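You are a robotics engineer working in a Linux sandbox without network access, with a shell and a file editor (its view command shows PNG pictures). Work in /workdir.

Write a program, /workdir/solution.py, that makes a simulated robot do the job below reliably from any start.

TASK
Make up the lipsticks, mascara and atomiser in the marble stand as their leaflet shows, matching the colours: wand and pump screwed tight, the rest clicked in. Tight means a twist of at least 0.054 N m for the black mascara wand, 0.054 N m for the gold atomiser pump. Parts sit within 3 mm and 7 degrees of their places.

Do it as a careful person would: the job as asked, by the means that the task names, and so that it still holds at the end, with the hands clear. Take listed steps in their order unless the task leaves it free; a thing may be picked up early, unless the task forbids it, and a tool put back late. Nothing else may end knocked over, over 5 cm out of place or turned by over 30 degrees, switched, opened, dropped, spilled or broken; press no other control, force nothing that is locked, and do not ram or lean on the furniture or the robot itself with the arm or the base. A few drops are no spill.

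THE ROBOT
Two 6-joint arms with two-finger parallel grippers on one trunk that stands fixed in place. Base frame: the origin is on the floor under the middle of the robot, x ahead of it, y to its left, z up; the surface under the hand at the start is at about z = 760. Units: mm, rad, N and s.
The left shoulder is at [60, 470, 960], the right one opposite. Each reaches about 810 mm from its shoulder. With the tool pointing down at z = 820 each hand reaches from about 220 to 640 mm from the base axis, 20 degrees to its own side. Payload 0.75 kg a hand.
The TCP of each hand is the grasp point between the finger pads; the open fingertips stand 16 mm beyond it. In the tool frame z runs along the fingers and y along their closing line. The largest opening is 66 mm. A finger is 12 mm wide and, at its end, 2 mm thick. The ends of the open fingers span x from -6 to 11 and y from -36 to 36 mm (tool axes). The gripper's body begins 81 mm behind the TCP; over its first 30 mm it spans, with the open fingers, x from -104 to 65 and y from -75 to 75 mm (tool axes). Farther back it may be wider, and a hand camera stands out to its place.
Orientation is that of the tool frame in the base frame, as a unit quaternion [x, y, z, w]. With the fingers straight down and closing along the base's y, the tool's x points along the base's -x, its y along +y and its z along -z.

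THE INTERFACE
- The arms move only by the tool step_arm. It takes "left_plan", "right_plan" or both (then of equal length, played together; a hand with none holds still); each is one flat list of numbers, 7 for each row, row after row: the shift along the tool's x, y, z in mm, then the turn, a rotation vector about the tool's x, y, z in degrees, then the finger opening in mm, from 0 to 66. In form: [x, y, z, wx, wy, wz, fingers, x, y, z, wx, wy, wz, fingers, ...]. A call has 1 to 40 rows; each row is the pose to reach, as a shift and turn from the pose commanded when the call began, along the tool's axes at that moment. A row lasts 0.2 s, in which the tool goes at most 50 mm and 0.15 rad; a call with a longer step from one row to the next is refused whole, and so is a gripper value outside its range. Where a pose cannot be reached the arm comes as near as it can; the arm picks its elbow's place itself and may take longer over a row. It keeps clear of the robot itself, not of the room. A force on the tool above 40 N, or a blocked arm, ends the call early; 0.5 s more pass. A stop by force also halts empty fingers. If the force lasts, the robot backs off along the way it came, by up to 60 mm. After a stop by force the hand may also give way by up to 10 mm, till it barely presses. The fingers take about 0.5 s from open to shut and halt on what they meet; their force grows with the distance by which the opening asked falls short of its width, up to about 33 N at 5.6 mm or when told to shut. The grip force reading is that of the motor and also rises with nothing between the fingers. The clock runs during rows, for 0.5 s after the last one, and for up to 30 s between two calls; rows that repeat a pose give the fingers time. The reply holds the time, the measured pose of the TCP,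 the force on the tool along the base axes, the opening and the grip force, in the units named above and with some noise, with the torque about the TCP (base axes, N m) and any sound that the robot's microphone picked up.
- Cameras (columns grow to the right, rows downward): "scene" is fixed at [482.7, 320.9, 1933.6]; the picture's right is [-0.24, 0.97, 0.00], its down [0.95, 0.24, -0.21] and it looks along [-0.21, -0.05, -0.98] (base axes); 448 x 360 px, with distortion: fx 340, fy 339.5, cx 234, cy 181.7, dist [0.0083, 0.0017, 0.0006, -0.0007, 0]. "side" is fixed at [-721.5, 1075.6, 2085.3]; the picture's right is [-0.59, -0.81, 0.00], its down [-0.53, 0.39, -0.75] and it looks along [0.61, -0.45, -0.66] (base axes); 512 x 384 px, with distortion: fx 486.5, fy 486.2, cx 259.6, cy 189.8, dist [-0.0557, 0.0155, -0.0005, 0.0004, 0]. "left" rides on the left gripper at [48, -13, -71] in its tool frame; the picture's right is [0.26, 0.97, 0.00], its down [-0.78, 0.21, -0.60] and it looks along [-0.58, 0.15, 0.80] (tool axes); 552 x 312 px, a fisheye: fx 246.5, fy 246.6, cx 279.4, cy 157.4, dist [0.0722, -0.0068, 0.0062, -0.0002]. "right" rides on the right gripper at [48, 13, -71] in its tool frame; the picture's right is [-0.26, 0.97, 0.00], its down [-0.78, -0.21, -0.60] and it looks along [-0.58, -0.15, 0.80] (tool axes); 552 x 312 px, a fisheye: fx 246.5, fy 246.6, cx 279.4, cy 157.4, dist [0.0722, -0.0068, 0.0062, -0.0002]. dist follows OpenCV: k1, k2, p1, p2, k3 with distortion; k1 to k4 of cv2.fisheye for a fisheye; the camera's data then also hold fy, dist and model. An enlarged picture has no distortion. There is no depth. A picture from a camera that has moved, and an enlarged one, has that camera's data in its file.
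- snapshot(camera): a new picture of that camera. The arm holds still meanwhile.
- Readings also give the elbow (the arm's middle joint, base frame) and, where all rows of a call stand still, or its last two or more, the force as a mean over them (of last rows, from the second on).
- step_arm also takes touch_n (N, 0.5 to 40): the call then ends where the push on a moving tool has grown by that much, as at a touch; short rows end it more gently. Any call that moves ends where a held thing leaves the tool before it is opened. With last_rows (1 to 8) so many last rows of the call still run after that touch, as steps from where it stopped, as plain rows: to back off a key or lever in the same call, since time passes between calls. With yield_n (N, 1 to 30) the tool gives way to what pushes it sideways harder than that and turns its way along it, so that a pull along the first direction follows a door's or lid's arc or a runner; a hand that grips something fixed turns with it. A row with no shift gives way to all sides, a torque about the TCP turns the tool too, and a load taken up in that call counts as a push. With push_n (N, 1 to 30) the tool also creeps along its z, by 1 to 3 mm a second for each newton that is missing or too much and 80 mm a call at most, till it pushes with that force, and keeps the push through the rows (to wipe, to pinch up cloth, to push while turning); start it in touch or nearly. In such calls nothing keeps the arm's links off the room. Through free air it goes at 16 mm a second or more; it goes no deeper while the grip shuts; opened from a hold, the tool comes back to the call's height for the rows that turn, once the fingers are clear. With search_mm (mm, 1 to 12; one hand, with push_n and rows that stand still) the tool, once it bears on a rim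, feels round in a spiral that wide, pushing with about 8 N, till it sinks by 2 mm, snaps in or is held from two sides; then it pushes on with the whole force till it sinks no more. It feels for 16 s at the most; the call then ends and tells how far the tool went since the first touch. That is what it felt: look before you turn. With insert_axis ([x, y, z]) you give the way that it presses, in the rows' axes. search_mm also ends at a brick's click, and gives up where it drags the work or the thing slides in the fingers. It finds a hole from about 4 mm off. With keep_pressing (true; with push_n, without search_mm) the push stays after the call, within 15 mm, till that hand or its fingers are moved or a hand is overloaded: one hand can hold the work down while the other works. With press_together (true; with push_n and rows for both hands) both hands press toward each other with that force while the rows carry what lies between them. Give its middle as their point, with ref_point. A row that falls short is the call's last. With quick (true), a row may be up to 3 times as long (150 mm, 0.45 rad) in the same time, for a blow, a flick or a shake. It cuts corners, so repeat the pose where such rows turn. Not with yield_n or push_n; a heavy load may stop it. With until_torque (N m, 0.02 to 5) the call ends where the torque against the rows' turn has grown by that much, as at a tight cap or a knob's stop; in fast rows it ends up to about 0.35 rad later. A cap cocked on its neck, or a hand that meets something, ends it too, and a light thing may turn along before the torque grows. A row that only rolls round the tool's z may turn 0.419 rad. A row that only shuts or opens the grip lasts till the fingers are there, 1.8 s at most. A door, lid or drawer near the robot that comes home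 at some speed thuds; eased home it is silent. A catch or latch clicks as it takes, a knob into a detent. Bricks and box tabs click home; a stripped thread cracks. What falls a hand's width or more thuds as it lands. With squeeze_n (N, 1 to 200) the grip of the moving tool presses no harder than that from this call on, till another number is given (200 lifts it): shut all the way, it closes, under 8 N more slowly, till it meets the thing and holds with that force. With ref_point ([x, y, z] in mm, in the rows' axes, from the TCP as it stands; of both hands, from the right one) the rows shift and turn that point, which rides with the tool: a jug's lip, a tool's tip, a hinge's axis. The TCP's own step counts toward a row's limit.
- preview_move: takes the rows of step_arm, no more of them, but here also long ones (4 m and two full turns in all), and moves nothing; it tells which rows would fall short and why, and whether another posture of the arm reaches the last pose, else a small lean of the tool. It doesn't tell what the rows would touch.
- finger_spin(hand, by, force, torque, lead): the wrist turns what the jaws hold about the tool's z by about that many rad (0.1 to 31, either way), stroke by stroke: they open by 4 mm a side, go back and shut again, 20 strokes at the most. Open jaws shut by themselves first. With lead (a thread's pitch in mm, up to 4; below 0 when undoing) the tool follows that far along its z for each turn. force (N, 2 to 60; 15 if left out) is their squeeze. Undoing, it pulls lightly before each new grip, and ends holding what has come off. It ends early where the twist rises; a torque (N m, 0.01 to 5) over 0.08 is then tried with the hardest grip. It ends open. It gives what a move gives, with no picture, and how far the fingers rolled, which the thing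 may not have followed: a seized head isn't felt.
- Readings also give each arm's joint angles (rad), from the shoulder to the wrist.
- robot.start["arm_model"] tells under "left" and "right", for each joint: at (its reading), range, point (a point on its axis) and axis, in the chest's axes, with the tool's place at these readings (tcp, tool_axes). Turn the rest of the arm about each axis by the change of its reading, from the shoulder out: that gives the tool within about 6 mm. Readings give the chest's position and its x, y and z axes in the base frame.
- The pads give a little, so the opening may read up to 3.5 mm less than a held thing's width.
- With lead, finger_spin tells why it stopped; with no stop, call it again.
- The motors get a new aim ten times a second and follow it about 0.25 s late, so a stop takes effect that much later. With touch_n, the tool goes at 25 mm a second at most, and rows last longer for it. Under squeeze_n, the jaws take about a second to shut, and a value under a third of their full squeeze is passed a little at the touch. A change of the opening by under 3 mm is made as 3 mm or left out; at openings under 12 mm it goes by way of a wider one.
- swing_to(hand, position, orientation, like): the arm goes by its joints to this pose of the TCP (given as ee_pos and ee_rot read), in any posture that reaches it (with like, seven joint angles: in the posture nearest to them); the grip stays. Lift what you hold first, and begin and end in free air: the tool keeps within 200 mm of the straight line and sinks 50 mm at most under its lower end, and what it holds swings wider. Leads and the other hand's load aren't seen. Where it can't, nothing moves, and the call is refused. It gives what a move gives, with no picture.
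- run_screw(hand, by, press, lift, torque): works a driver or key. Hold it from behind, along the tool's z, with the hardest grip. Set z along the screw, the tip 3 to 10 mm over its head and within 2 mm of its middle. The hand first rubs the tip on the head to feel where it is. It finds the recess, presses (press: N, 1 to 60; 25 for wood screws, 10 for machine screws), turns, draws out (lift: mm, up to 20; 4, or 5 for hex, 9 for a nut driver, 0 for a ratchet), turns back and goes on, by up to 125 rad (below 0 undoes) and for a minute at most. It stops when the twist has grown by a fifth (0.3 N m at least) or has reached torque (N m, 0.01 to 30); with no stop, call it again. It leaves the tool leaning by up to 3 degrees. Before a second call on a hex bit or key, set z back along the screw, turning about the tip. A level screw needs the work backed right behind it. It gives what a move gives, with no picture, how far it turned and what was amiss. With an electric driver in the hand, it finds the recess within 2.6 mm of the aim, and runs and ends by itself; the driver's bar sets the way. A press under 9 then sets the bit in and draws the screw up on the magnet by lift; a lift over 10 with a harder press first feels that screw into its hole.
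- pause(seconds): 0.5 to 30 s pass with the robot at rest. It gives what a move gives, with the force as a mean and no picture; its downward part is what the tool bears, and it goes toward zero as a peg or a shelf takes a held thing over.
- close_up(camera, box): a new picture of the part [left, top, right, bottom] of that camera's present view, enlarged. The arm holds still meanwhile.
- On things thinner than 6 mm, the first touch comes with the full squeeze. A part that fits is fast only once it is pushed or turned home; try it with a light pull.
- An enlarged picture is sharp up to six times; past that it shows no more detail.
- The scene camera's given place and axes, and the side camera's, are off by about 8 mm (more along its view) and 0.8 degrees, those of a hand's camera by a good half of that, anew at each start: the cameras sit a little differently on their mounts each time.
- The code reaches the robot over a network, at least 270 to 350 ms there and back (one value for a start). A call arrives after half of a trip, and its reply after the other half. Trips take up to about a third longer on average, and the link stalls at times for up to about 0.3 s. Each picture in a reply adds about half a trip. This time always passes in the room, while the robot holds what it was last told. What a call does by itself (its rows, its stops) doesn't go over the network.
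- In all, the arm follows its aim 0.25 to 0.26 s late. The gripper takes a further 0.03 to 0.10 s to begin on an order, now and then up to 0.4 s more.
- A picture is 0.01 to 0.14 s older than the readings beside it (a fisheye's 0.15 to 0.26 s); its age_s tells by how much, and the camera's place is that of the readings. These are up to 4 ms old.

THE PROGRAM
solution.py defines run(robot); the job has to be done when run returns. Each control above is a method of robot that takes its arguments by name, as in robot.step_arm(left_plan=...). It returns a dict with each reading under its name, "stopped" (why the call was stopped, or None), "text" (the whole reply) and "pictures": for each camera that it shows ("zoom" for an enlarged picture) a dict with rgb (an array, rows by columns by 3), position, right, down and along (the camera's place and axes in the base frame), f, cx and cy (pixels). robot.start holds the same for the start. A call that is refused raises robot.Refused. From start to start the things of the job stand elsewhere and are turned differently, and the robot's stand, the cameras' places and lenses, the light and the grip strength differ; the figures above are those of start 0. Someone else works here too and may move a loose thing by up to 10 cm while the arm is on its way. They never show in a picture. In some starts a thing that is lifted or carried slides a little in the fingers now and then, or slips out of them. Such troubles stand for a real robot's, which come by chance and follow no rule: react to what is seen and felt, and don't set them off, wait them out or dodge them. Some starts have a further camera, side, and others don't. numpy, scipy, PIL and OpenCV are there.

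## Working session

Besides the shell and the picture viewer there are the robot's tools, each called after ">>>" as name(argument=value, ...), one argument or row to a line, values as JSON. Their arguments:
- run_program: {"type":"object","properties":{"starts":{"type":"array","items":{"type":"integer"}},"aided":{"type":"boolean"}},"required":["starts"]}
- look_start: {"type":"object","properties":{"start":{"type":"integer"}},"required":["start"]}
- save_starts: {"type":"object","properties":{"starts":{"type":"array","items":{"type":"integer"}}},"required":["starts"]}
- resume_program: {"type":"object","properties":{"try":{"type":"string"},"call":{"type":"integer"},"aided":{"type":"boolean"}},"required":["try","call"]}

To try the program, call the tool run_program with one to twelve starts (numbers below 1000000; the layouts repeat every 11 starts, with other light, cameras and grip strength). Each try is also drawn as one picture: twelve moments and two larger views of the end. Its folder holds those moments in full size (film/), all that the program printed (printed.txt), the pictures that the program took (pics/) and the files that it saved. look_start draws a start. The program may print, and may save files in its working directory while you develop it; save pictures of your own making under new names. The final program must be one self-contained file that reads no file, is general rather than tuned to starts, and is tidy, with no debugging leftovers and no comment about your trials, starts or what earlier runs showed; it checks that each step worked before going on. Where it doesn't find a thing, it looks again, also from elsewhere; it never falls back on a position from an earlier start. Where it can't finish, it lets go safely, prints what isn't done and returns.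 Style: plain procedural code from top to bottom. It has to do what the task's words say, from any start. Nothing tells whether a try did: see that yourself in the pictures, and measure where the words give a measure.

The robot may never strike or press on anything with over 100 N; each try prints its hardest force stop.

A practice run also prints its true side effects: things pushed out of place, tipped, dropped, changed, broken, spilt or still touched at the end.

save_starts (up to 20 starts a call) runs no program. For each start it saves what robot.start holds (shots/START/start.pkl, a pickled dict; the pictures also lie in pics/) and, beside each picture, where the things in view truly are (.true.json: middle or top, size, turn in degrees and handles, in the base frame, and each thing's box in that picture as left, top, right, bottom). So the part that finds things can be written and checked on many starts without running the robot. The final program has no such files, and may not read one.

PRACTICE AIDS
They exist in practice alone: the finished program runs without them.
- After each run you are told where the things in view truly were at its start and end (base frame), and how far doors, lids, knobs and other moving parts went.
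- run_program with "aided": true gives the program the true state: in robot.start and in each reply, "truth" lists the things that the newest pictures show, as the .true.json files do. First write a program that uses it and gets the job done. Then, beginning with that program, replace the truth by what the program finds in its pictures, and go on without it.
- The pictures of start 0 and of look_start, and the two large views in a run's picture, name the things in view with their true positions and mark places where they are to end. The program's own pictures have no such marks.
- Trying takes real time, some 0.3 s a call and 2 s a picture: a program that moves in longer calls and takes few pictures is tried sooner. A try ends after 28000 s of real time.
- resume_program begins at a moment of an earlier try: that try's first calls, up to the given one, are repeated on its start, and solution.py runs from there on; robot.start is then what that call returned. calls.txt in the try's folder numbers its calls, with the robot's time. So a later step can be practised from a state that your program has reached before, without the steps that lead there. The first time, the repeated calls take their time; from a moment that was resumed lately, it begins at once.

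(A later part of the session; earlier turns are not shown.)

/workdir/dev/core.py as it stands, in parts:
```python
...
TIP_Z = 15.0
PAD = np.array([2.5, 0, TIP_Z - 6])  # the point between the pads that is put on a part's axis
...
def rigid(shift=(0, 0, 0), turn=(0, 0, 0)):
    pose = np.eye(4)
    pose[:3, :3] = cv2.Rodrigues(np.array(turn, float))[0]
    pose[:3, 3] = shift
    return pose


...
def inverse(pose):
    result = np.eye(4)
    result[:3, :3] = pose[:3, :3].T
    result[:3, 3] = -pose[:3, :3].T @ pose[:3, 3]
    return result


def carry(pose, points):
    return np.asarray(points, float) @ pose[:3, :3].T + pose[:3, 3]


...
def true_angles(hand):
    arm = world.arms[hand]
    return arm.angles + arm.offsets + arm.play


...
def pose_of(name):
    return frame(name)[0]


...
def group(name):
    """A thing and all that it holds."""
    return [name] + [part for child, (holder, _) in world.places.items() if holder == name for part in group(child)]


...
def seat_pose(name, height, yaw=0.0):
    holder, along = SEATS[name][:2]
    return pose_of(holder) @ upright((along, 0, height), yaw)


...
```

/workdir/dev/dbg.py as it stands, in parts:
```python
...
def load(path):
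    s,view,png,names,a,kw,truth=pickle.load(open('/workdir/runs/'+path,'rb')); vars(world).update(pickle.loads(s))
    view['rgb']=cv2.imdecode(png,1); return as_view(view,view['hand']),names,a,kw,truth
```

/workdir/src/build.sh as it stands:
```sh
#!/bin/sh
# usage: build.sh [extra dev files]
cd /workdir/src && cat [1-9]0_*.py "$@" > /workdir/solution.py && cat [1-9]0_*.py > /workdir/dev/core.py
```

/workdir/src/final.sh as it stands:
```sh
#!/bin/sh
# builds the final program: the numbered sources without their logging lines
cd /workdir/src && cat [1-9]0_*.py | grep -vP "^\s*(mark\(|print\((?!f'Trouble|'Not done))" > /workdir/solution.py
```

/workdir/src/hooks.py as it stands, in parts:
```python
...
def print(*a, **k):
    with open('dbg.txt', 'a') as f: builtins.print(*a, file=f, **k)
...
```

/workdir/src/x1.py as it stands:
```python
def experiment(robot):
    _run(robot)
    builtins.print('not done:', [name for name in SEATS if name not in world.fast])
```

>>> run_program(
  starts=[100,101,102,103,104,105,106,107,108,109,110,111],
)

```text
start 100: the program ran to its end; ended at 1619 s after 917 calls; force stops 0; side effects: none; picture: runs/040_start100/film.png
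truly, at the start (base frame, mm): marble stand middle [422.0, 167.0, 777.0], turned -68.0 degrees; red lipstick case middle [354.0, -137.0, 784.0], turned -82.0 degrees; purple lipstick case middle [452.0, -5.0, 784.0], turned -82.0 degrees; black mascara barrel middle [460.0, -63.0, 795.0], turned -82.0 degrees; teal atomiser flask middle [419.0, -186.0, 796.0], turned -82.0 degrees; red lipstick refill middle [403.0, -71.0, 795.0], turned -82.0 degrees; purple lipstick refill middle [345.0, -79.0, 795.0], turned -82.0 degrees; red lipstick cover middle [337.0, -22.0, 786.0], turned -82.0 degrees; purple lipstick cover middle [395.0, -14.0, 786.0], turned -82.0 degrees; white mascara neck middle [362.0, -194.0, 775.0], turned -82.0 degrees; black mascara wand middle [468.0, -120.0, 825.0], turned -82.0 degrees; gold atomiser pump middle [477.0, -178.0, 820.0], turned -82.0 degrees; teal atomiser cover middle [411.0, -128.0, 776.0], turned -82.0 degrees; refill block middle [409.0, -100.0, 794.0], turned -82.0 degrees
truly, at the end (base frame, mm): marble stand middle [422.0, 166.0, 777.0], turned -68.0 degrees; red lipstick case middle [389.0, 250.0, 791.0], turned 22.0 degrees; purple lipstick case middle [412.0, 194.0, 791.0], turned 22.0 degrees; black mascara barrel middle [434.0, 139.0, 802.0], turned 19.0 degrees; teal atomiser flask middle [456.0, 83.0, 803.0], turned 22.0 degrees; red lipstick refill middle [389.0, 250.0, 818.0], turned -7.0 degrees; purple lipstick refill middle [412.0, 194.0, 818.0], turned -7.0 degrees; red lipstick cover middle [389.0, 250.0, 832.0], turned 0.0 degrees; purple lipstick cover middle [412.0, 194.0, 832.0], turned -1.0 degrees; white mascara neck middle [434.0, 139.0, 834.0], turned 49.0 degrees; black mascara wand middle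 [434.0, 139.0, 829.0], turned -100.0 degrees; gold atomiser pump middle [456.0, 83.0, 817.0], turned -93.0 degrees; teal atomiser cover middle [456.0, 83.0, 850.0], turned -46.0 degrees; refill block middle [408.0, -101.0, 794.0], turned -82.0 degrees; make-up set leaflet middle [515.0, 574.0, 893.0], turned -91.0 degrees; lipstick cap middle [738.0, 206.0, 806.0], turned 174.0 degrees
Trouble: the teal cover is not where it was
All parts are in their places.

start 101: the program ran to its end; ended at 1526 s after 910 calls; force stops 0; side effects: none; picture: runs/040_start101/film.png
truly, at the start (base frame, mm): marble stand middle [462.0, 220.0, 777.0], turned -71.0 degrees; red lipstick case middle [368.0, -98.0, 784.0], turned -101.0 degrees; purple lipstick case middle [504.0, -7.0, 784.0], turned -101.0 degrees; black mascara barrel middle [493.0, -64.0, 795.0], turned -101.0 degrees; teal atomiser flask middle [413.0, -166.0, 796.0], turned -101.0 degrees; red lipstick refill middle [436.0, -53.0, 795.0], turned -101.0 degrees; purple lipstick refill middle [379.0, -41.0, 795.0], turned -101.0 degrees; red lipstick cover middle [390.0, 16.0, 786.0], turned -101.0 degrees; purple lipstick cover middle [447.0, 4.0, 786.0], turned -101.0 degrees; white mascara neck middle [357.0, -155.0, 775.0], turned -101.0 degrees; black mascara wand middle [482.0, -121.0, 825.0], turned -101.0 degrees; gold atomiser pump middle [470.0, -178.0, 820.0], turned -101.0 degrees; teal atomiser cover middle [425.0, -110.0, 776.0], turned -101.0 degrees; refill block middle [432.0, -81.0, 794.0], turned -101.0 degrees; eye pencil middle [719.0, 82.0, 835.0], turned -89.0 degrees; slim lipstick cap middle [736.0, 157.0, 828.0], turned 170.0 degrees
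truly, at the end (base frame, mm): marble stand middle [462.0, 219.0, 777.0], turned -71.0 degrees; red lipstick case middle [433.0, 305.0, 791.0], turned 19.0 degrees; purple lipstick case middle [453.0, 248.0, 791.0], turned -72.0 degrees; black mascara barrel middle [472.0, 191.0, 802.0], turned 16.0 degrees; teal atomiser flask middle [491.0, 134.0, 803.0], turned 18.0 degrees; red lipstick refill middle [433.0, 305.0, 818.0], turned -12.0 degrees; purple lipstick refill middle [453.0, 248.0, 818.0], turned -13.0 degrees; red lipstick cover middle [433.0, 305.0, 832.0], turned -4.0 degrees; purple lipstick cover middle [453.0, 248.0, 832.0], turned -46.0 degrees; white mascara neck middle [472.0, 191.0, 834.0], turned -12.0 degrees; black mascara wand middle [472.0, 191.0, 829.0], turned -91.0 degrees; gold atomiser pump middle [491.0, 134.0, 817.0], turned -119.0 degrees; teal atomiser cover middle [491.0, 134.0, 850.0], turned -13.0 degrees; refill block middle [432.0, -83.0, 794.0], turned -101.0 degrees; make-up set leaflet middle [465.0, 659.0, 893.0], turned -100.0 degrees; lipstick cap middle [738.0, 206.0, 806.0], turned 174.0 degrees
All parts are in their places.

start 102: the program ran to its end; ended at 1454 s after 834 calls; force stops 0; side effects: none; picture: runs/040_start102/film.png
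truly, at the start (base frame, mm): marble stand middle [465.0, 187.0, 777.0], turned -93.0 degrees; red lipstick case middle [366.0, -104.0, 784.0], turned -104.0 degrees; purple lipstick case middle [507.0, -20.0, 784.0], turned -104.0 degrees; black mascara barrel middle [492.0, -77.0, 795.0], turned -104.0 degrees; teal atomiser flask middle [408.0, -175.0, 796.0], turned -104.0 degrees; red lipstick refill middle [436.0, -62.0, 795.0], turned -104.0 degrees; purple lipstick refill middle [380.0, -48.0, 795.0], turned -104.0 degrees; red lipstick cover middle [394.0, 8.0, 786.0], turned -104.0 degrees; purple lipstick cover middle [451.0, -6.0, 786.0], turned -104.0 degrees; white mascara neck middle [351.0, -160.0, 775.0], turned -104.0 degrees; black mascara wand middle [478.0, -133.0, 825.0], turned -104.0 degrees; gold atomiser pump middle [464.0, -189.0, 820.0], turned -104.0 degrees; teal atomiser cover middle [422.0, -119.0, 776.0], turned -104.0 degrees; refill block middle [431.0, -91.0, 794.0], turned -104.0 degrees; eye pencil middle [719.0, 82.0, 835.0], turned -89.0 degrees
truly, at the end (base frame, mm): marble stand middle [465.0, 187.0, 777.0], turned -93.0 degrees; red lipstick case middle [469.0, 277.0, 791.0], turned -2.0 degrees; purple lipstick case middle [466.0, 217.0, 791.0], turned -92.0 degrees; black mascara barrel middle [464.0, 157.0, 802.0], turned -5.0 degrees; teal atomiser flask middle [461.0, 98.0, 803.0], turned -2.0 degrees; red lipstick refill middle [469.0, 277.0, 818.0], turned -34.0 degrees; purple lipstick refill middle [466.0, 217.0, 818.0], turned -32.0 degrees; red lipstick cover middle [469.0, 277.0, 832.0], turned -26.0 degrees; purple lipstick cover middle [466.0, 217.0, 832.0], turned -73.0 degrees; white mascara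 neck middle [464.0, 157.0, 834.0], turned -32.0 degrees; black mascara wand middle [464.0, 157.0, 829.0], turned -103.0 degrees; gold atomiser pump middle [461.0, 98.0, 817.0], turned -122.0 degrees; teal atomiser cover middle [461.0, 98.0, 850.0], turned -29.0 degrees; refill block middle [430.0, -93.0, 794.0], turned -104.0 degrees; make-up set leaflet middle [502.0, 612.0, 893.0], turned -82.0 degrees; lipstick cap middle [738.0, 206.0, 806.0], turned 174.0 degrees
All parts are in their places.

start 103: the program ran to its end; ended at 1472 s after 880 calls; force stops 0; side effects: none; picture: runs/040_start103/film.png
truly, at the start (base frame, mm): marble stand middle [458.0, 171.0, 777.0], turned -83.0 degrees; red lipstick case middle [317.0, -118.0, 784.0], turned -94.0 degrees; purple lipstick case middle [441.0, -10.0, 784.0], turned -94.0 degrees; black mascara barrel middle [437.0, -68.0, 795.0], turned -94.0 degrees; teal atomiser flask middle [371.0, -180.0, 796.0], turned -94.0 degrees; red lipstick refill middle [379.0, -64.0, 795.0], turned -94.0 degrees; purple lipstick refill middle [321.0, -60.0, 795.0], turned -94.0 degrees; red lipstick cover middle [325.0, -3.0, 786.0], turned -94.0 degrees; purple lipstick cover middle [383.0, -6.0, 786.0], turned -94.0 degrees; white mascara neck middle [313.0, -176.0, 775.0], turned -94.0 degrees; black mascara wand middle [433.0, -126.0, 825.0], turned -94.0 degrees; gold atomiser pump middle [429.0, -184.0, 820.0], turned -94.0 degrees; teal atomiser cover middle [375.0, -122.0, 776.0], turned -94.0 degrees; refill block middle [379.0, -93.0, 794.0], turned -94.0 degrees; eye pencil middle [719.0, 82.0, 835.0], turned -89.0 degrees; slim lipstick cap middle [736.0, 157.0, 828.0], turned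 170.0 degrees
truly, at the end (base frame, mm): marble stand middle [458.0, 171.0, 777.0], turned -83.0 degrees; red lipstick case middle [446.0, 261.0, 791.0], turned 8.0 degrees; purple lipstick case middle [454.0, 201.0, 791.0], turned -83.0 degrees; black mascara barrel middle [462.0, 141.0, 802.0], turned 4.0 degrees; teal atomiser flask middle [469.0, 82.0, 803.0], turned 8.0 degrees; red lipstick refill middle [446.0, 261.0, 818.0], turned -23.0 degrees; purple lipstick refill middle [454.0, 201.0, 818.0], turned -24.0 degrees; red lipstick cover middle [446.0, 261.0, 832.0], turned -21.0 degrees; purple lipstick cover middle [454.0, 201.0, 832.0], turned -19.0 degrees; white mascara neck middle [462.0, 141.0, 834.0], turned 5.0 degrees; black mascara wand middle [462.0, 141.0, 829.0], turned -95.0 degrees; gold atomiser pump middle [469.0, 82.0, 817.0], turned -115.0 degrees; teal atomiser cover middle [469.0, 82.0, 850.0], turned -20.0 degrees; refill block middle [378.0, -95.0, 794.0], turned -93.0 degrees; make-up set leaflet middle [476.0, 565.0, 893.0], turned -77.0 degrees; lipstick cap middle [738.0, 206.0, 806.0], turned 174.0 degrees
All parts are in their places.

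start 104: the program ran to its end; ended at 1491 s after 858 calls; force stops 0; side effects: none; picture: runs/040_start104/film.png
truly, at the start (base frame, mm): marble stand middle [474.0, 163.0, 777.0], turned -112.0 degrees; red lipstick case middle [361.0, -145.0, 784.0], turned -78.0 degrees; purple lipstick case middle [450.0, -7.0, 784.0], turned -78.0 degrees; black mascara barrel middle [463.0, -63.0, 795.0], turned -78.0 degrees; teal atomiser flask middle [430.0, -189.0, 796.0], turned -78.0 degrees; red lipstick refill middle [406.0, -76.0, 795.0], turned -78.0 degrees; purple lipstick refill middle [349.0, -88.0, 795.0], turned -78.0 degrees; red lipstick cover middle [337.0, -31.0, 786.0], turned -78.0 degrees; purple lipstick cover middle [394.0, -19.0, 786.0], turned -78.0 degrees; white mascara neck middle [374.0, -201.0, 775.0], turned -78.0 degrees; black mascara wand middle [475.0, -120.0, 825.0], turned -78.0 degrees; gold atomiser pump middle [487.0, -177.0, 820.0], turned -78.0 degrees; teal atomiser cover middle [418.0, -132.0, 776.0], turned -78.0 degrees; refill block middle [414.0, -104.0, 794.0], turned -78.0 degrees; rubber mallet middle [680.0, -335.0, 789.0], turned 2.0 degrees
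truly, at the end (base frame, mm): marble stand middle [474.0, 163.0, 777.0], turned -112.0 degrees; red lipstick case middle [508.0, 246.0, 791.0], turned -21.0 degrees; purple lipstick case middle [485.0, 191.0, 791.0], turned -22.0 degrees; black mascara barrel middle [462.0, 135.0, 802.0], turned -26.0 degrees; teal atomiser flask middle [440.0, 80.0, 803.0], turned -24.0 degrees; red lipstick refill middle [508.0, 246.0, 818.0], turned -52.0 degrees; purple lipstick refill middle [485.0, 191.0, 818.0], turned -52.0 degrees; red lipstick cover middle [508.0, 246.0, 832.0], turned -50.0 degrees; purple lipstick cover middle [485.0, 191.0, 832.0], turned 29.0 degrees; black mascara wand middle [462.0, 135.0, 829.0], turned -103.0 degrees; gold atomiser pump middle [440.0, 80.0, 817.0], turned -80.0 degrees; teal atomiser cover middle [440.0, 80.0, 850.0], turned -51.0 degrees; refill block middle [412.0, -104.0, 794.0], turned -78.0 degrees; make-up set leaflet middle [528.0, 571.0, 893.0], turned -85.0 degrees; lipstick cap middle [738.0, 206.0, 806.0], turned 174.0 degrees; lipstick cap middle [737.0, 181.0, 816.0], turned 172.0 degrees
Trouble: the purple cover is not where it was
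All parts are in their places.

start 105: the program ran to its end; ended at 1368 s after 801 calls; force stops 0; side effects: none; picture: runs/040_start105/film.png
truly, at the start (base frame, mm): marble stand middle [485.0, 178.0, 777.0], turned -108.0 degrees; red lipstick case middle [343.0, -108.0, 784.0], turned -104.0 degrees; purple lipstick case middle [483.0, -23.0, 784.0], turned -104.0 degrees; black mascara barrel middle [469.0, -79.0, 795.0], turned -104.0 degrees; teal atomiser flask middle [385.0, -178.0, 796.0], turned -104.0 degrees; red lipstick refill middle [413.0, -65.0, 795.0], turned -104.0 degrees; purple lipstick refill middle [356.0, -52.0, 795.0], turned -104.0 degrees; red lipstick cover middle [370.0, 5.0, 786.0], turned -104.0 degrees; purple lipstick cover middle [426.0, -9.0, 786.0], turned -104.0 degrees; white mascara neck middle [329.0, -164.0, 775.0], turned -104.0 degrees; black mascara wand middle [455.0, -135.0, 825.0], turned -104.0 degrees; gold atomiser pump middle [442.0, -192.0, 820.0], turned -104.0 degrees; teal atomiser cover middle [399.0, -122.0, 776.0], turned -104.0 degrees; refill block middle [408.0, -94.0, 794.0], turned -104.0 degrees
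truly, at the end (base frame, mm): marble stand middle [485.0, 178.0, 777.0], turned -108.0 degrees; red lipstick case middle [513.0, 264.0, 791.0], turned -18.0 degrees; purple lipstick case middle [494.0, 207.0, 791.0], turned -108.0 degrees; black mascara barrel middle [476.0, 150.0, 802.0], turned -21.0 degrees; teal atomiser flask middle [457.0, 93.0, 803.0], turned -20.0 degrees; red lipstick refill middle [513.0, 264.0, 818.0], turned -49.0 degrees; purple lipstick refill middle [494.0, 207.0, 818.0], turned -47.0 degrees; red lipstick cover middle [513.0, 264.0, 832.0], turned -41.0 degrees; purple lipstick cover middle [494.0, 207.0, 832.0], turned -43.0 degrees; black mascara wand middle [476.0, 150.0, 829.0], turned -119.0 degrees; gold atomiser pump middle [457.0, 93.0, 817.0], turned -126.0 degrees; teal atomiser cover middle [457.0, 93.0, 850.0], turned -44.0 degrees; refill block middle [407.0, -95.0, 794.0], turned -103.0 degrees; lipstick cap middle [738.0, 206.0, 806.0], turned 174.0 degrees; lipstick cap middle [737.0, 181.0, 816.0], turned 172.0 degrees; slim lipstick cap middle [736.0, 157.0, 828.0], turned 170.0 degrees
All parts are in their places.

start 106: the program ran to its end; ended at 1311 s after 799 calls; force stops 0; side effects: none; picture: runs/040_start106/film.png
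truly, at the start (base frame, mm): marble stand middle [475.0, 176.0, 777.0], turned -105.0 degrees; red lipstick case middle [326.0, -118.0, 784.0], turned -85.0 degrees; purple lipstick case middle [430.0, 9.0, 784.0], turned -85.0 degrees; black mascara barrel middle [436.0, -49.0, 795.0], turned -85.0 degrees; teal atomiser flask middle [389.0, -170.0, 796.0], turned -85.0 degrees; red lipstick refill middle [378.0, -55.0, 795.0], turned -85.0 degrees; purple lipstick refill middle [320.0, -60.0, 795.0], turned -85.0 degrees; red lipstick cover middle [315.0, -2.0, 786.0], turned -85.0 degrees; purple lipstick cover middle [372.0, 3.0, 786.0], turned -85.0 degrees; white mascara neck middle [331.0, -176.0, 775.0], turned -85.0 degrees; black mascara wand middle [441.0, -107.0, 825.0], turned -85.0 degrees; gold atomiser pump middle [447.0, -165.0, 820.0], turned -85.0 degrees; teal atomiser cover middle [383.0, -112.0, 776.0], turned -85.0 degrees; refill block middle [383.0, -83.0, 794.0], turned -85.0 degrees; eye pencil middle [719.0, 82.0, 835.0], turned -89.0 degrees; slim lipstick cap middle [736.0, 157.0, 828.0], turned 170.0 degrees
truly, at the end (base frame, mm): marble stand middle [475.0, 176.0, 777.0], turned -105.0 degrees; red lipstick case middle [497.0, 263.0, 791.0], turned -15.0 degrees; purple lipstick case middle [482.0, 205.0, 791.0], turned -103.0 degrees; black mascara barrel middle [467.0, 147.0, 802.0], turned -17.0 degrees; teal atomiser flask middle [452.0, 89.0, 803.0], turned -15.0 degrees; red lipstick refill middle [497.0, 263.0, 818.0], turned -45.0 degrees; purple lipstick refill middle [482.0, 205.0, 818.0], turned -43.0 degrees; red lipstick cover middle [497.0, 263.0, 832.0], turned -39.0 degrees; purple lipstick cover middle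 [482.0, 205.0, 832.0], turned -41.0 degrees; white mascara neck middle [467.0, 147.0, 834.0], turned -17.0 degrees; black mascara wand middle [467.0, 147.0, 829.0], turned -98.0 degrees; gold atomiser pump middle [452.0, 89.0, 817.0], turned -98.0 degrees; teal atomiser cover middle [452.0, 89.0, 850.0], turned -45.0 degrees; refill block middle [382.0, -84.0, 794.0], turned -84.0 degrees; make-up set leaflet middle [453.0, 598.0, 893.0], turned -107.0 degrees; lipstick cap middle [738.0, 206.0, 806.0], turned 174.0 degrees
All parts are in their places.

start 107: the program ran to its end; ended at 1843 s after 1033 calls; force stops 0; side effects: none; picture: runs/040_start107/film.png
truly, at the start (base frame, mm): marble stand middle [482.0, 173.0, 777.0], turned -66.0 degrees; red lipstick case middle [347.0, -117.0, 784.0], turned -87.0 degrees; purple lipstick case middle [456.0, 5.0, 784.0], turned -87.0 degrees; black mascara barrel middle [460.0, -52.0, 795.0], turned -87.0 degrees; teal atomiser flask middle [408.0, -172.0, 796.0], turned -87.0 degrees; red lipstick refill middle [402.0, -56.0, 795.0], turned -87.0 degrees; purple lipstick refill middle [344.0, -59.0, 795.0], turned -87.0 degrees; red lipstick cover middle [340.0, -1.0, 786.0], turned -87.0 degrees; purple lipstick cover middle [398.0, 2.0, 786.0], turned -87.0 degrees; white mascara neck middle [350.0, -175.0, 775.0], turned -87.0 degrees; black mascara wand middle [463.0, -110.0, 825.0], turned -87.0 degrees; gold atomiser pump middle [466.0, -168.0, 820.0], turned -87.0 degrees; teal atomiser cover middle [405.0, -114.0, 776.0], turned -87.0 degrees; refill block middle [405.0, -85.0, 794.0], turned -87.0 degrees; eye pencil middle [719.0, 82.0, 835.0], turned -89.0 degrees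; slim lipstick cap middle [736.0, 157.0, 828.0], turned 170.0 degrees
truly, at the end (base frame, mm): marble stand middle [482.0, 173.0, 777.0], turned -66.0 degrees; red lipstick case middle [446.0, 256.0, 791.0], turned 24.0 degrees; purple lipstick case middle [470.0, 201.0, 791.0], turned 24.0 degrees; black mascara barrel middle [494.0, 146.0, 802.0], turned 23.0 degrees; teal atomiser flask middle [518.0, 91.0, 803.0], turned -66.0 degrees; red lipstick refill middle [446.0, 256.0, 818.0], turned -9.0 degrees; purple lipstick refill middle [470.0, 201.0, 818.0], turned -7.0 degrees; red lipstick cover middle [446.0, 256.0, 832.0], turned 1.0 degrees; purple lipstick cover middle [470.0, 201.0, 832.0], turned -75.0 degrees; black mascara wand middle [494.0, 146.0, 829.0], turned -107.0 degrees; gold atomiser pump middle [518.0, 91.0, 817.0], turned -117.0 degrees; teal atomiser cover middle [518.0, 91.0, 850.0], turned -34.0 degrees; refill block middle [405.0, -85.0, 794.0], turned -86.0 degrees; make-up set leaflet middle [486.0, 613.0, 893.0], turned -74.0 degrees; lipstick cap middle [738.0, 206.0, 806.0], turned 174.0 degrees; lipstick cap middle [737.0, 181.0, 816.0], turned 172.0 degrees
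Trouble: the purple cover is not where it was
Trouble: stopped in row 3 (left hand): the held thing left the tool; the commanded pose is now the measured one
All parts are in their places.

start 108: the program ran to its end; ended at 1466 s after 862 calls; force stops 0; side effects: none; picture: runs/040_start108/film.png
truly, at the start (base frame, mm): marble stand middle [437.0, 180.0, 777.0], turned -117.0 degrees; red lipstick case middle [372.0, -129.0, 784.0], turned -78.0 degrees; purple lipstick case middle [461.0, 8.0, 784.0], turned -78.0 degrees; black mascara barrel middle [473.0, -48.0, 795.0], turned -78.0 degrees; teal atomiser flask middle [441.0, -174.0, 796.0], turned -78.0 degrees; red lipstick refill middle [417.0, -61.0, 795.0], turned -78.0 degrees; purple lipstick refill middle [360.0, -73.0, 795.0], turned -78.0 degrees; red lipstick cover middle [348.0, -16.0, 786.0], turned -78.0 degrees; purple lipstick cover middle [405.0, -4.0, 786.0], turned -78.0 degrees; white mascara neck middle [384.0, -186.0, 775.0], turned -78.0 degrees; black mascara wand middle [485.0, -105.0, 825.0], turned -78.0 degrees; gold atomiser pump middle [498.0, -162.0, 820.0], turned -78.0 degrees; teal atomiser cover middle [429.0, -117.0, 776.0], turned -78.0 degrees; refill block middle [425.0, -88.0, 794.0], turned -78.0 degrees; eye pencil middle [719.0, 82.0, 835.0], turned -89.0 degrees; slim lipstick cap middle [736.0, 157.0, 828.0], turned 170.0 degrees
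truly, at the end (base frame, mm): marble stand middle [437.0, 180.0, 777.0], turned -117.0 degrees; red lipstick case middle [479.0, 260.0, 791.0], turned -27.0 degrees; purple lipstick case middle [451.0, 206.0, 791.0], turned -27.0 degrees; black mascara barrel middle [424.0, 153.0, 802.0], turned -30.0 degrees; teal atomiser flask middle [396.0, 100.0, 803.0], turned -28.0 degrees; red lipstick refill middle [479.0, 260.0, 818.0], turned -58.0 degrees; purple lipstick refill middle [451.0, 206.0, 818.0], turned -57.0 degrees; red lipstick cover middle [479.0, 260.0, 832.0], turned -52.0 degrees; purple lipstick cover middle [451.0, 206.0, 832.0], turned -53.0 degrees; white mascara neck middle [424.0, 153.0, 834.0], turned -30.0 degrees; black mascara wand middle [424.0, 153.0, 829.0], turned -105.0 degrees; gold atomiser pump middle [396.0, 100.0, 817.0], turned -75.0 degrees; teal atomiser cover middle [396.0, 100.0, 850.0], turned -87.0 degrees; refill block middle [424.0, -89.0, 794.0], turned -77.0 degrees; make-up set leaflet middle [477.0, 616.0, 893.0], turned -89.0 degrees; lipstick cap middle [738.0, 206.0, 806.0], turned 174.0 degrees
All parts are in their places.

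start 109: the program ran to its end; ended at 1375 s after 837 calls; force stops 0; side effects: none; picture: runs/040_start109/film.png
truly, at the start (base frame, mm): marble stand middle [437.0, 180.0, 777.0], turned -92.0 degrees; red lipstick case middle [350.0, -128.0, 784.0], turned -88.0 degrees; purple lipstick case middle [463.0, -9.0, 784.0], turned -88.0 degrees; black mascara barrel middle [465.0, -67.0, 795.0], turned -88.0 degrees; teal atomiser flask middle [410.0, -185.0, 796.0], turned -88.0 degrees; red lipstick refill middle [407.0, -69.0, 795.0], turned -88.0 degrees; purple lipstick refill middle [349.0, -71.0, 795.0], turned -88.0 degrees; red lipstick cover middle [347.0, -13.0, 786.0], turned -88.0 degrees; purple lipstick cover middle [405.0, -11.0, 786.0], turned -88.0 degrees; white mascara neck middle [352.0, -186.0, 775.0], turned -88.0 degrees; black mascara wand middle [466.0, -125.0, 825.0], turned -88.0 degrees; gold atomiser pump middle [468.0, -183.0, 820.0], turned -88.0 degrees; teal atomiser cover middle [408.0, -127.0, 776.0], turned -88.0 degrees; refill block middle [409.0, -98.0, 794.0], turned -88.0 degrees; eye pencil middle [719.0, 82.0, 835.0], turned -89.0 degrees; slim lipstick cap middle [736.0, 157.0, 828.0], turned 170.0 degrees
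truly, at the end (base frame, mm): marble stand middle [437.0, 180.0, 777.0], turned -92.0 degrees; red lipstick case middle [440.0, 270.0, 791.0], turned 0.0 degrees; purple lipstick case middle [438.0, 210.0, 791.0], turned -92.0 degrees; black mascara barrel middle [436.0, 149.0, 802.0], turned -4.0 degrees; teal atomiser flask middle [434.0, 90.0, 803.0], turned -2.0 degrees; red lipstick refill middle [440.0, 270.0, 818.0], turned -30.0 degrees; purple lipstick refill middle [438.0, 210.0, 818.0], turned -32.0 degrees; red lipstick cover middle [440.0, 270.0, 832.0], turned -28.0 degrees; purple lipstick cover middle [438.0, 210.0, 832.0], turned -26.0 degrees; black mascara wand middle [436.0, 149.0, 829.0], turned -82.0 degrees; gold atomiser pump middle [434.0, 90.0, 817.0], turned -98.0 degrees; teal atomiser cover middle [434.0, 90.0, 850.0], turned -31.0 degrees; refill block middle [410.0, -98.0, 794.0], turned -88.0 degrees; make-up set leaflet middle [447.0, 613.0, 893.0], turned -81.0 degrees; lipstick cap middle [738.0, 206.0, 806.0], turned 174.0 degrees; lipstick cap middle [737.0, 181.0, 816.0], turned 172.0 degrees
All parts are in their places.

start 110: the program ran to its end; ended at 1411 s after 829 calls; force stops 0; side effects: none; picture: runs/040_start110/film.png
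truly, at the start (base frame, mm): marble stand middle [481.0, 190.0, 777.0], turned -119.0 degrees; red lipstick case middle [383.0, -138.0, 784.0], turned -71.0 degrees; purple lipstick case middle [455.0, 9.0, 784.0], turned -71.0 degrees; black mascara barrel middle [474.0, -46.0, 795.0], turned -71.0 degrees; teal atomiser flask middle [456.0, -174.0, 796.0], turned -71.0 degrees; red lipstick refill middle [419.0, -64.0, 795.0], turned -71.0 degrees; purple lipstick refill middle [364.0, -83.0, 795.0], turned -71.0 degrees; red lipstick cover middle [345.0, -28.0, 786.0], turned -71.0 degrees; purple lipstick cover middle [400.0, -9.0, 786.0], turned -71.0 degrees; white mascara neck middle [401.0, -193.0, 775.0], turned -71.0 degrees; black mascara wand middle [492.0, -100.0, 825.0], turned -71.0 degrees; gold atomiser pump middle [511.0, -155.0, 820.0], turned -71.0 degrees; teal atomiser cover middle [438.0, -119.0, 776.0], turned -71.0 degrees; refill block middle [430.0, -91.0, 794.0], turned -71.0 degrees; eye pencil middle [719.0, 82.0, 835.0], turned -89.0 degrees; slim lipstick cap middle [736.0, 157.0, 828.0], turned 170.0 degrees
truly, at the end (base frame, mm): marble stand middle [481.0, 190.0, 777.0], turned -119.0 degrees; red lipstick case middle [525.0, 269.0, 791.0], turned -29.0 degrees; purple lipstick case middle [496.0, 217.0, 791.0], turned -29.0 degrees; black mascara barrel middle [467.0, 164.0, 802.0], turned -31.0 degrees; teal atomiser flask middle [438.0, 111.0, 803.0], turned -30.0 degrees; red lipstick refill middle [525.0, 269.0, 818.0], turned -28.0 degrees; purple lipstick refill middle [496.0, 217.0, 818.0], turned -27.0 degrees; red lipstick cover middle [525.0, 269.0, 832.0], turned -18.0 degrees; purple lipstick cover middle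 [496.0, 217.0, 832.0], turned -29.0 degrees; white mascara neck middle [467.0, 164.0, 834.0], turned -31.0 degrees; black mascara wand middle [467.0, 164.0, 829.0], turned -96.0 degrees; gold atomiser pump middle [438.0, 111.0, 817.0], turned -88.0 degrees; teal atomiser cover middle [438.0, 111.0, 850.0], turned -28.0 degrees; refill block middle [429.0, -91.0, 794.0], turned -71.0 degrees; lipstick cap middle [738.0, 206.0, 806.0], turned 174.0 degrees; lipstick cap middle [737.0, 181.0, 816.0], turned 172.0 degrees
All parts are in their places.

start 111: the program ran to its end; ended at 1416 s after 832 calls; force stops 0; side effects: none; picture: runs/040_start111/film.png
truly, at the start (base frame, mm): marble stand middle [422.0, 166.0, 777.0], turned -68.0 degrees; red lipstick case middle [354.0, -137.0, 784.0], turned -82.0 degrees; purple lipstick case middle [452.0, -6.0, 784.0], turned -82.0 degrees; black mascara barrel middle [460.0, -63.0, 795.0], turned -82.0 degrees; teal atomiser flask middle [419.0, -186.0, 796.0], turned -82.0 degrees; red lipstick refill middle [403.0, -71.0, 795.0], turned -82.0 degrees; purple lipstick refill middle [345.0, -79.0, 795.0], turned -82.0 degrees; red lipstick cover middle [337.0, -22.0, 786.0], turned -82.0 degrees; purple lipstick cover middle [395.0, -14.0, 786.0], turned -82.0 degrees; white mascara neck middle [362.0, -194.0, 775.0], turned -82.0 degrees; black mascara wand middle [468.0, -120.0, 825.0], turned -82.0 degrees; gold atomiser pump middle [477.0, -178.0, 820.0], turned -82.0 degrees; teal atomiser cover middle [411.0, -129.0, 776.0], turned -82.0 degrees; refill block middle [409.0, -100.0, 794.0], turned -82.0 degrees
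truly, at the end (base frame, mm): marble stand middle [422.0, 167.0, 777.0], turned -68.0 degrees; red lipstick case middle [389.0, 250.0, 791.0], turned 22.0 degrees; purple lipstick case middle [412.0, 194.0, 791.0], turned 22.0 degrees; black mascara barrel middle [433.0, 139.0, 802.0], turned 19.0 degrees; teal atomiser flask middle [456.0, 83.0, 803.0], turned 21.0 degrees; red lipstick refill middle [389.0, 250.0, 818.0], turned -9.0 degrees; purple lipstick refill middle [412.0, 194.0, 818.0], turned -9.0 degrees; red lipstick cover middle [389.0, 250.0, 832.0], turned -4.0 degrees; purple lipstick cover middle [412.0, 194.0, 832.0], turned -3.0 degrees; white mascara neck middle [433.0, 139.0, 834.0], turned 19.0 degrees; black mascara wand middle [433.0, 139.0, 829.0], turned -104.0 degrees; gold atomiser pump middle [456.0, 83.0, 817.0], turned -93.0 degrees; teal atomiser cover middle [456.0, 83.0, 850.0], turned -7.0 degrees; refill block middle [409.0, -99.0, 794.0], turned -82.0 degrees; make-up set leaflet middle [515.0, 574.0, 893.0], turned -91.0 degrees; lipstick cap middle [738.0, 206.0, 806.0], turned 174.0 degrees
All parts are in their places.
```

```bash
cd /workdir/runs/040_start107; ls; cat printed.txt; head -5 calls.txt | cut -c1-200; grep -n -i "left the tool\|thud\|crack\|stopped" calls.txt | cut -c1-250; ls pics | wc -l; ls pics | sed -n 1,10p
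```

```text
calls.txt
film
film.png
pics
printed.txt
solution.py
Trouble: the purple cover is not where it was
Trouble: stopped in row 3 (left hand): the held thing left the tool; the commanded pose is now the measured one
All parts are in their places.
1 1.7 s step_arm
2 3.6 s step_arm
3 4.9 s step_arm
4 5.2 s snapshot
5 6.8 s step_arm
532
000_left.json
000_left.png
000_right.json
000_right.png
000_scene.json
000_scene.png
000_side.json
000_side.png
004_left.json
004_left.png
```

View /workdir/runs/040_start107/film.png

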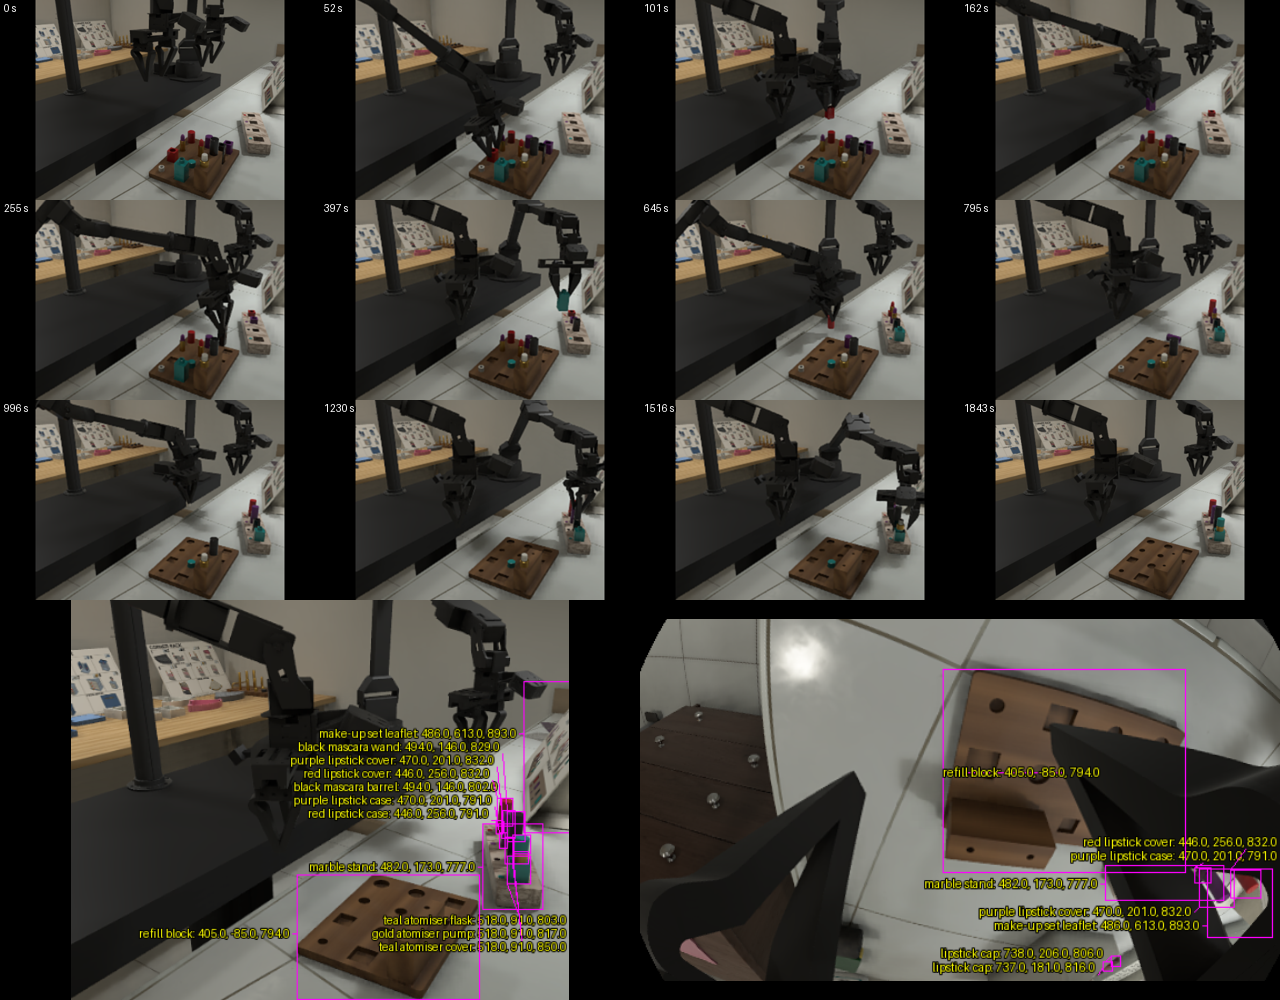

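```bash
cd /workdir/runs/040_start107; grep -n "pause" calls.txt; for n in $(grep pause calls.txt | cut -d' ' -f1); do sed -n "$((n-14)),$((n+25))p" calls.txt | tr '\n' ';'; echo; echo; done; cat /workdir/dev/tl.py
```

```text
448:448 783.0 s pause
839:839 1518.1 s pause
434 759.7 s step_arm;435 760.1 s close_up;436 760.8 s snapshot;437 762.9 s step_arm;438 764.6 s step_arm;439 765.8 s step_arm;440 768.0 s step_arm;441 768.4 s snapshot;442 773.3 s step_arm;443 776.8 s step_arm;444 777.3 s snapshot;445 779.5 s step_arm;446 779.9 s snapshot;447 780.8 s close_up;448 783.0 s pause;449 784.3 s step_arm;450 786.0 s step_arm;451 787.3 s step_arm;452 788.6 s step_arm;453 792.1 s step_arm;454 794.6 s step_arm;455 795.0 s snapshot;456 797.7 s step_arm;457 800.6 s step_arm;458 801.0 s snapshot;459 804.3 s step_arm;460 804.7 s snapshot;461 806.5 s close_up;462 812.9 s step_arm;463 816.4 s step_arm;464 816.8 s snapshot;465 817.6 s close_up;466 824.7 s step_arm;467 830.2 s step_arm;468 830.5 s snapshot;469 831.4 s close_up;470 849.5 s step_arm;471 853.2 s step_arm;472 853.7 s snapshot;473 856.0 s step_arm;

825 1494.9 s snapshot;826 1497.3 s step_arm;827 1499.5 s step_arm;828 1501.6 s step_arm;829 1504.1 s step_arm;830 1506.1 s step_arm;831 1507.6 s step_arm;832 1508.7 s step_arm;833 1509.7 s step_arm;834 1511.0 s step_arm;835 1512.1 s step_arm;836 1513.2 s step_arm;837 1514.3 s step_arm;838 1516.2 s step_arm;839 1518.1 s pause;840 1519.4 s step_arm;841 1521.1 s step_arm;842 1522.4 s step_arm;843 1523.7 s step_arm;844 1527.5 s step_arm;845 1530.2 s step_arm;846 1532.7 s step_arm;847 1533.0 s snapshot;848 1535.6 s step_arm;849 1538.2 s step_arm;850 1538.6 s snapshot;851 1543.8 s step_arm;852 1544.2 s snapshot;853 1546.0 s step_arm;854 1546.4 s snapshot;855 1548.0 s step_arm;856 1548.3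 s snapshot;857 1550.8 s step_arm;858 1552.9 s step_arm;859 1555.0 s step_arm;860 1557.1 s step_arm;861 1559.2 s step_arm;862 1561.7 s step_arm;863 1563.2 s step_arm;864 1564.3 s step_arm;

import sys, cv2, numpy as np
# tl.py cols width files...
c,W=int(sys.argv[1]),int(sys.argv[2]); ims=[]
for f in sys.argv[3:]:
    i=cv2.imread(f); i=cv2.resize(i,(W,int(i.shape[0]*W/i.shape[1])),interpolation=cv2.INTER_AREA); cv2.putText(i,f[-22:],(4,14),0,.45,(0,255,255),1); ims.append(i)
ims+=[ims[0][:1]*0]*(-len(ims)%c); rows=[]
for r in range(0,len(ims),c):
    H=max(i.shape[0] for i in ims[r:r+c]); rows.append(np.hstack([np.pad(i,((0,H-i.shape[0]),(0,0),(0,0))) for i in ims[r:r+c]]))
cv2.imwrite('/tmp/m.png',np.vstack(rows))
```

```bash
cd /workdir/src; ./build.sh hooks.py x1.py; ./final.sh; cd ../dev; cat > t32.py <<'EOF'
from core import *
import pickle,re,glob,sys
np.set_printoptions(suppress=True,precision=1,linewidth=200)
for run in sorted(glob.glob('/workdir/runs/039_*')):
  for name in ('wand','pump'):
    for m in re.finditer(r'== MARK round %s call (\d+)'%name,open(run+'/dbg.txt').read()):
        n,s=pickle.load(open(f'{run}/state_{m.group(1)}.pkl','rb')); vars(world).update(pickle.loads(s))
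        tool=pose_of('left'); seat=inverse(seat_pose(name,0))@tool
        tips=[carry(seat@rigid(turn=(0,0,a)),[(x,y,TIP_Z) for x in(-1.2,9) for y in (-19.5,19.5)]) for a in np.linspace(-3,3,30)]
        print(run[-7:],name,'lean',np.degrees(np.arccos(-tool[2,2])).round(1),'pads',carry(seat,(0,0,PAD[2])),'lowest tip',np.min(np.array(tips)[...,2]).round(1),'elbow',true_angles('left')[2].round(2))
EOF
python3 t32.py; python3 tl.py 2 552 ../runs/040_start107/pics/82[0-9]_left.png ../runs/040_start107/pics/85[2-6]_left.png
```

```text
start66 wand lean 0.4 pads [-0.9 -1.6 39.9] lowest tip 33.7 elbow 1.25
start66 pump lean 0.1 pads [ 0.5 -0.6 62.7] lowest tip 56.6 elbow 1.2
start67 wand lean 0.3 pads [ 0.5  1.4 38.7] lowest tip 32.6 elbow 1.28
start67 pump lean 0.1 pads [-0.4  0.3 60.5] lowest tip 54.3 elbow 0.91
start68 wand lean 0.3 pads [ 0.3 -1.6 39.6] lowest tip 33.4 elbow 1.3
start68 pump lean 0.1 pads [-0.   0.2 65. ] lowest tip 58.9 elbow 0.98
start69 wand lean 0.4 pads [-0.  -0.4 41.1] lowest tip 35.0 elbow 1.23
start69 pump lean 0.3 pads [-0.  -0.7 62.2] lowest tip 56.0 elbow 1.01
start70 wand lean 0.2 pads [-0.1  0.1 40.3] lowest tip 34.2 elbow 1.19
start70 pump lean 0.5 pads [ 0.5 -0.5 63.9] lowest tip 57.6 elbow 0.87
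start71 wand lean 0.0 pads [-0.8  0.5 40.9] lowest tip 34.9 elbow 1.16
start71 pump lean 0.2 pads [-0.1 -0.4 62.8] lowest tip 56.7 elbow 1.03
start72 wand lean 0.2 pads [ 0.2 -0.3 37.7] lowest tip 31.6 elbow 1.17
start72 pump lean 0.4 pads [-0.4 -0.9 61.4] lowest tip 55.3 elbow 1.05
start73 wand lean 0.2 pads [-1.2 -0.3 39.1] lowest tip 33.1 elbow 1.18
start73 pump lean 0.3 pads [-1.   0.1 64.9] lowest tip 58.7 elbow 1.02
start74 wand lean 0.2 pads [-0.6 -0.1 39.3] lowest tip 33.3 elbow 1.0
start74 pump lean 4.0 pads [ 0.3  0.4 63. ] lowest tip 55.5 elbow 0.66
start75 wand lean 0.1 pads [-0.5  1.9 39.8] lowest tip 33.8 elbow 1.41
start75 pump lean 0.1 pads [ 0.4  1.4 62.3] lowest tip 56.1 elbow 1.35
start76 wand lean 0.2 pads [-1.4 -1.6 38.9] lowest tip 32.8 elbow 1.36
start76 pump lean 0.3 pads [ 0.9  0.1 62.7] lowest tip 56.5 elbow 1.14
start77 wand lean 0.1 pads [ 0.4 -0.4 39.4] lowest tip 33.2 elbow 1.25
start77 pump lean 0.3 pads [-1.3  0.  61.6] lowest tip 55.5 elbow 1.21[ WARN:0@0.009] global loadsave.cpp:275 findDecoder imread_('../runs/040_start107/pics/82[0-9]_left.png'): can't open/read file: check file path/integrity
Traceback (most recent call last):
  File "/workdir/dev/tl.py", line 5, in <module>
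    i=cv2.imread(f); i=cv2.resize(i,(W,int(i.shape[0]*W/i.shape[1])),interpolation=cv2.INTER_AREA); cv2.putText(i,f[-22:],(4,14),0,.45,(0,255,255),1); ims.append(i)
                                           ^^^^^^^
AttributeError: 'NoneType' object has no attribute 'shape'
```

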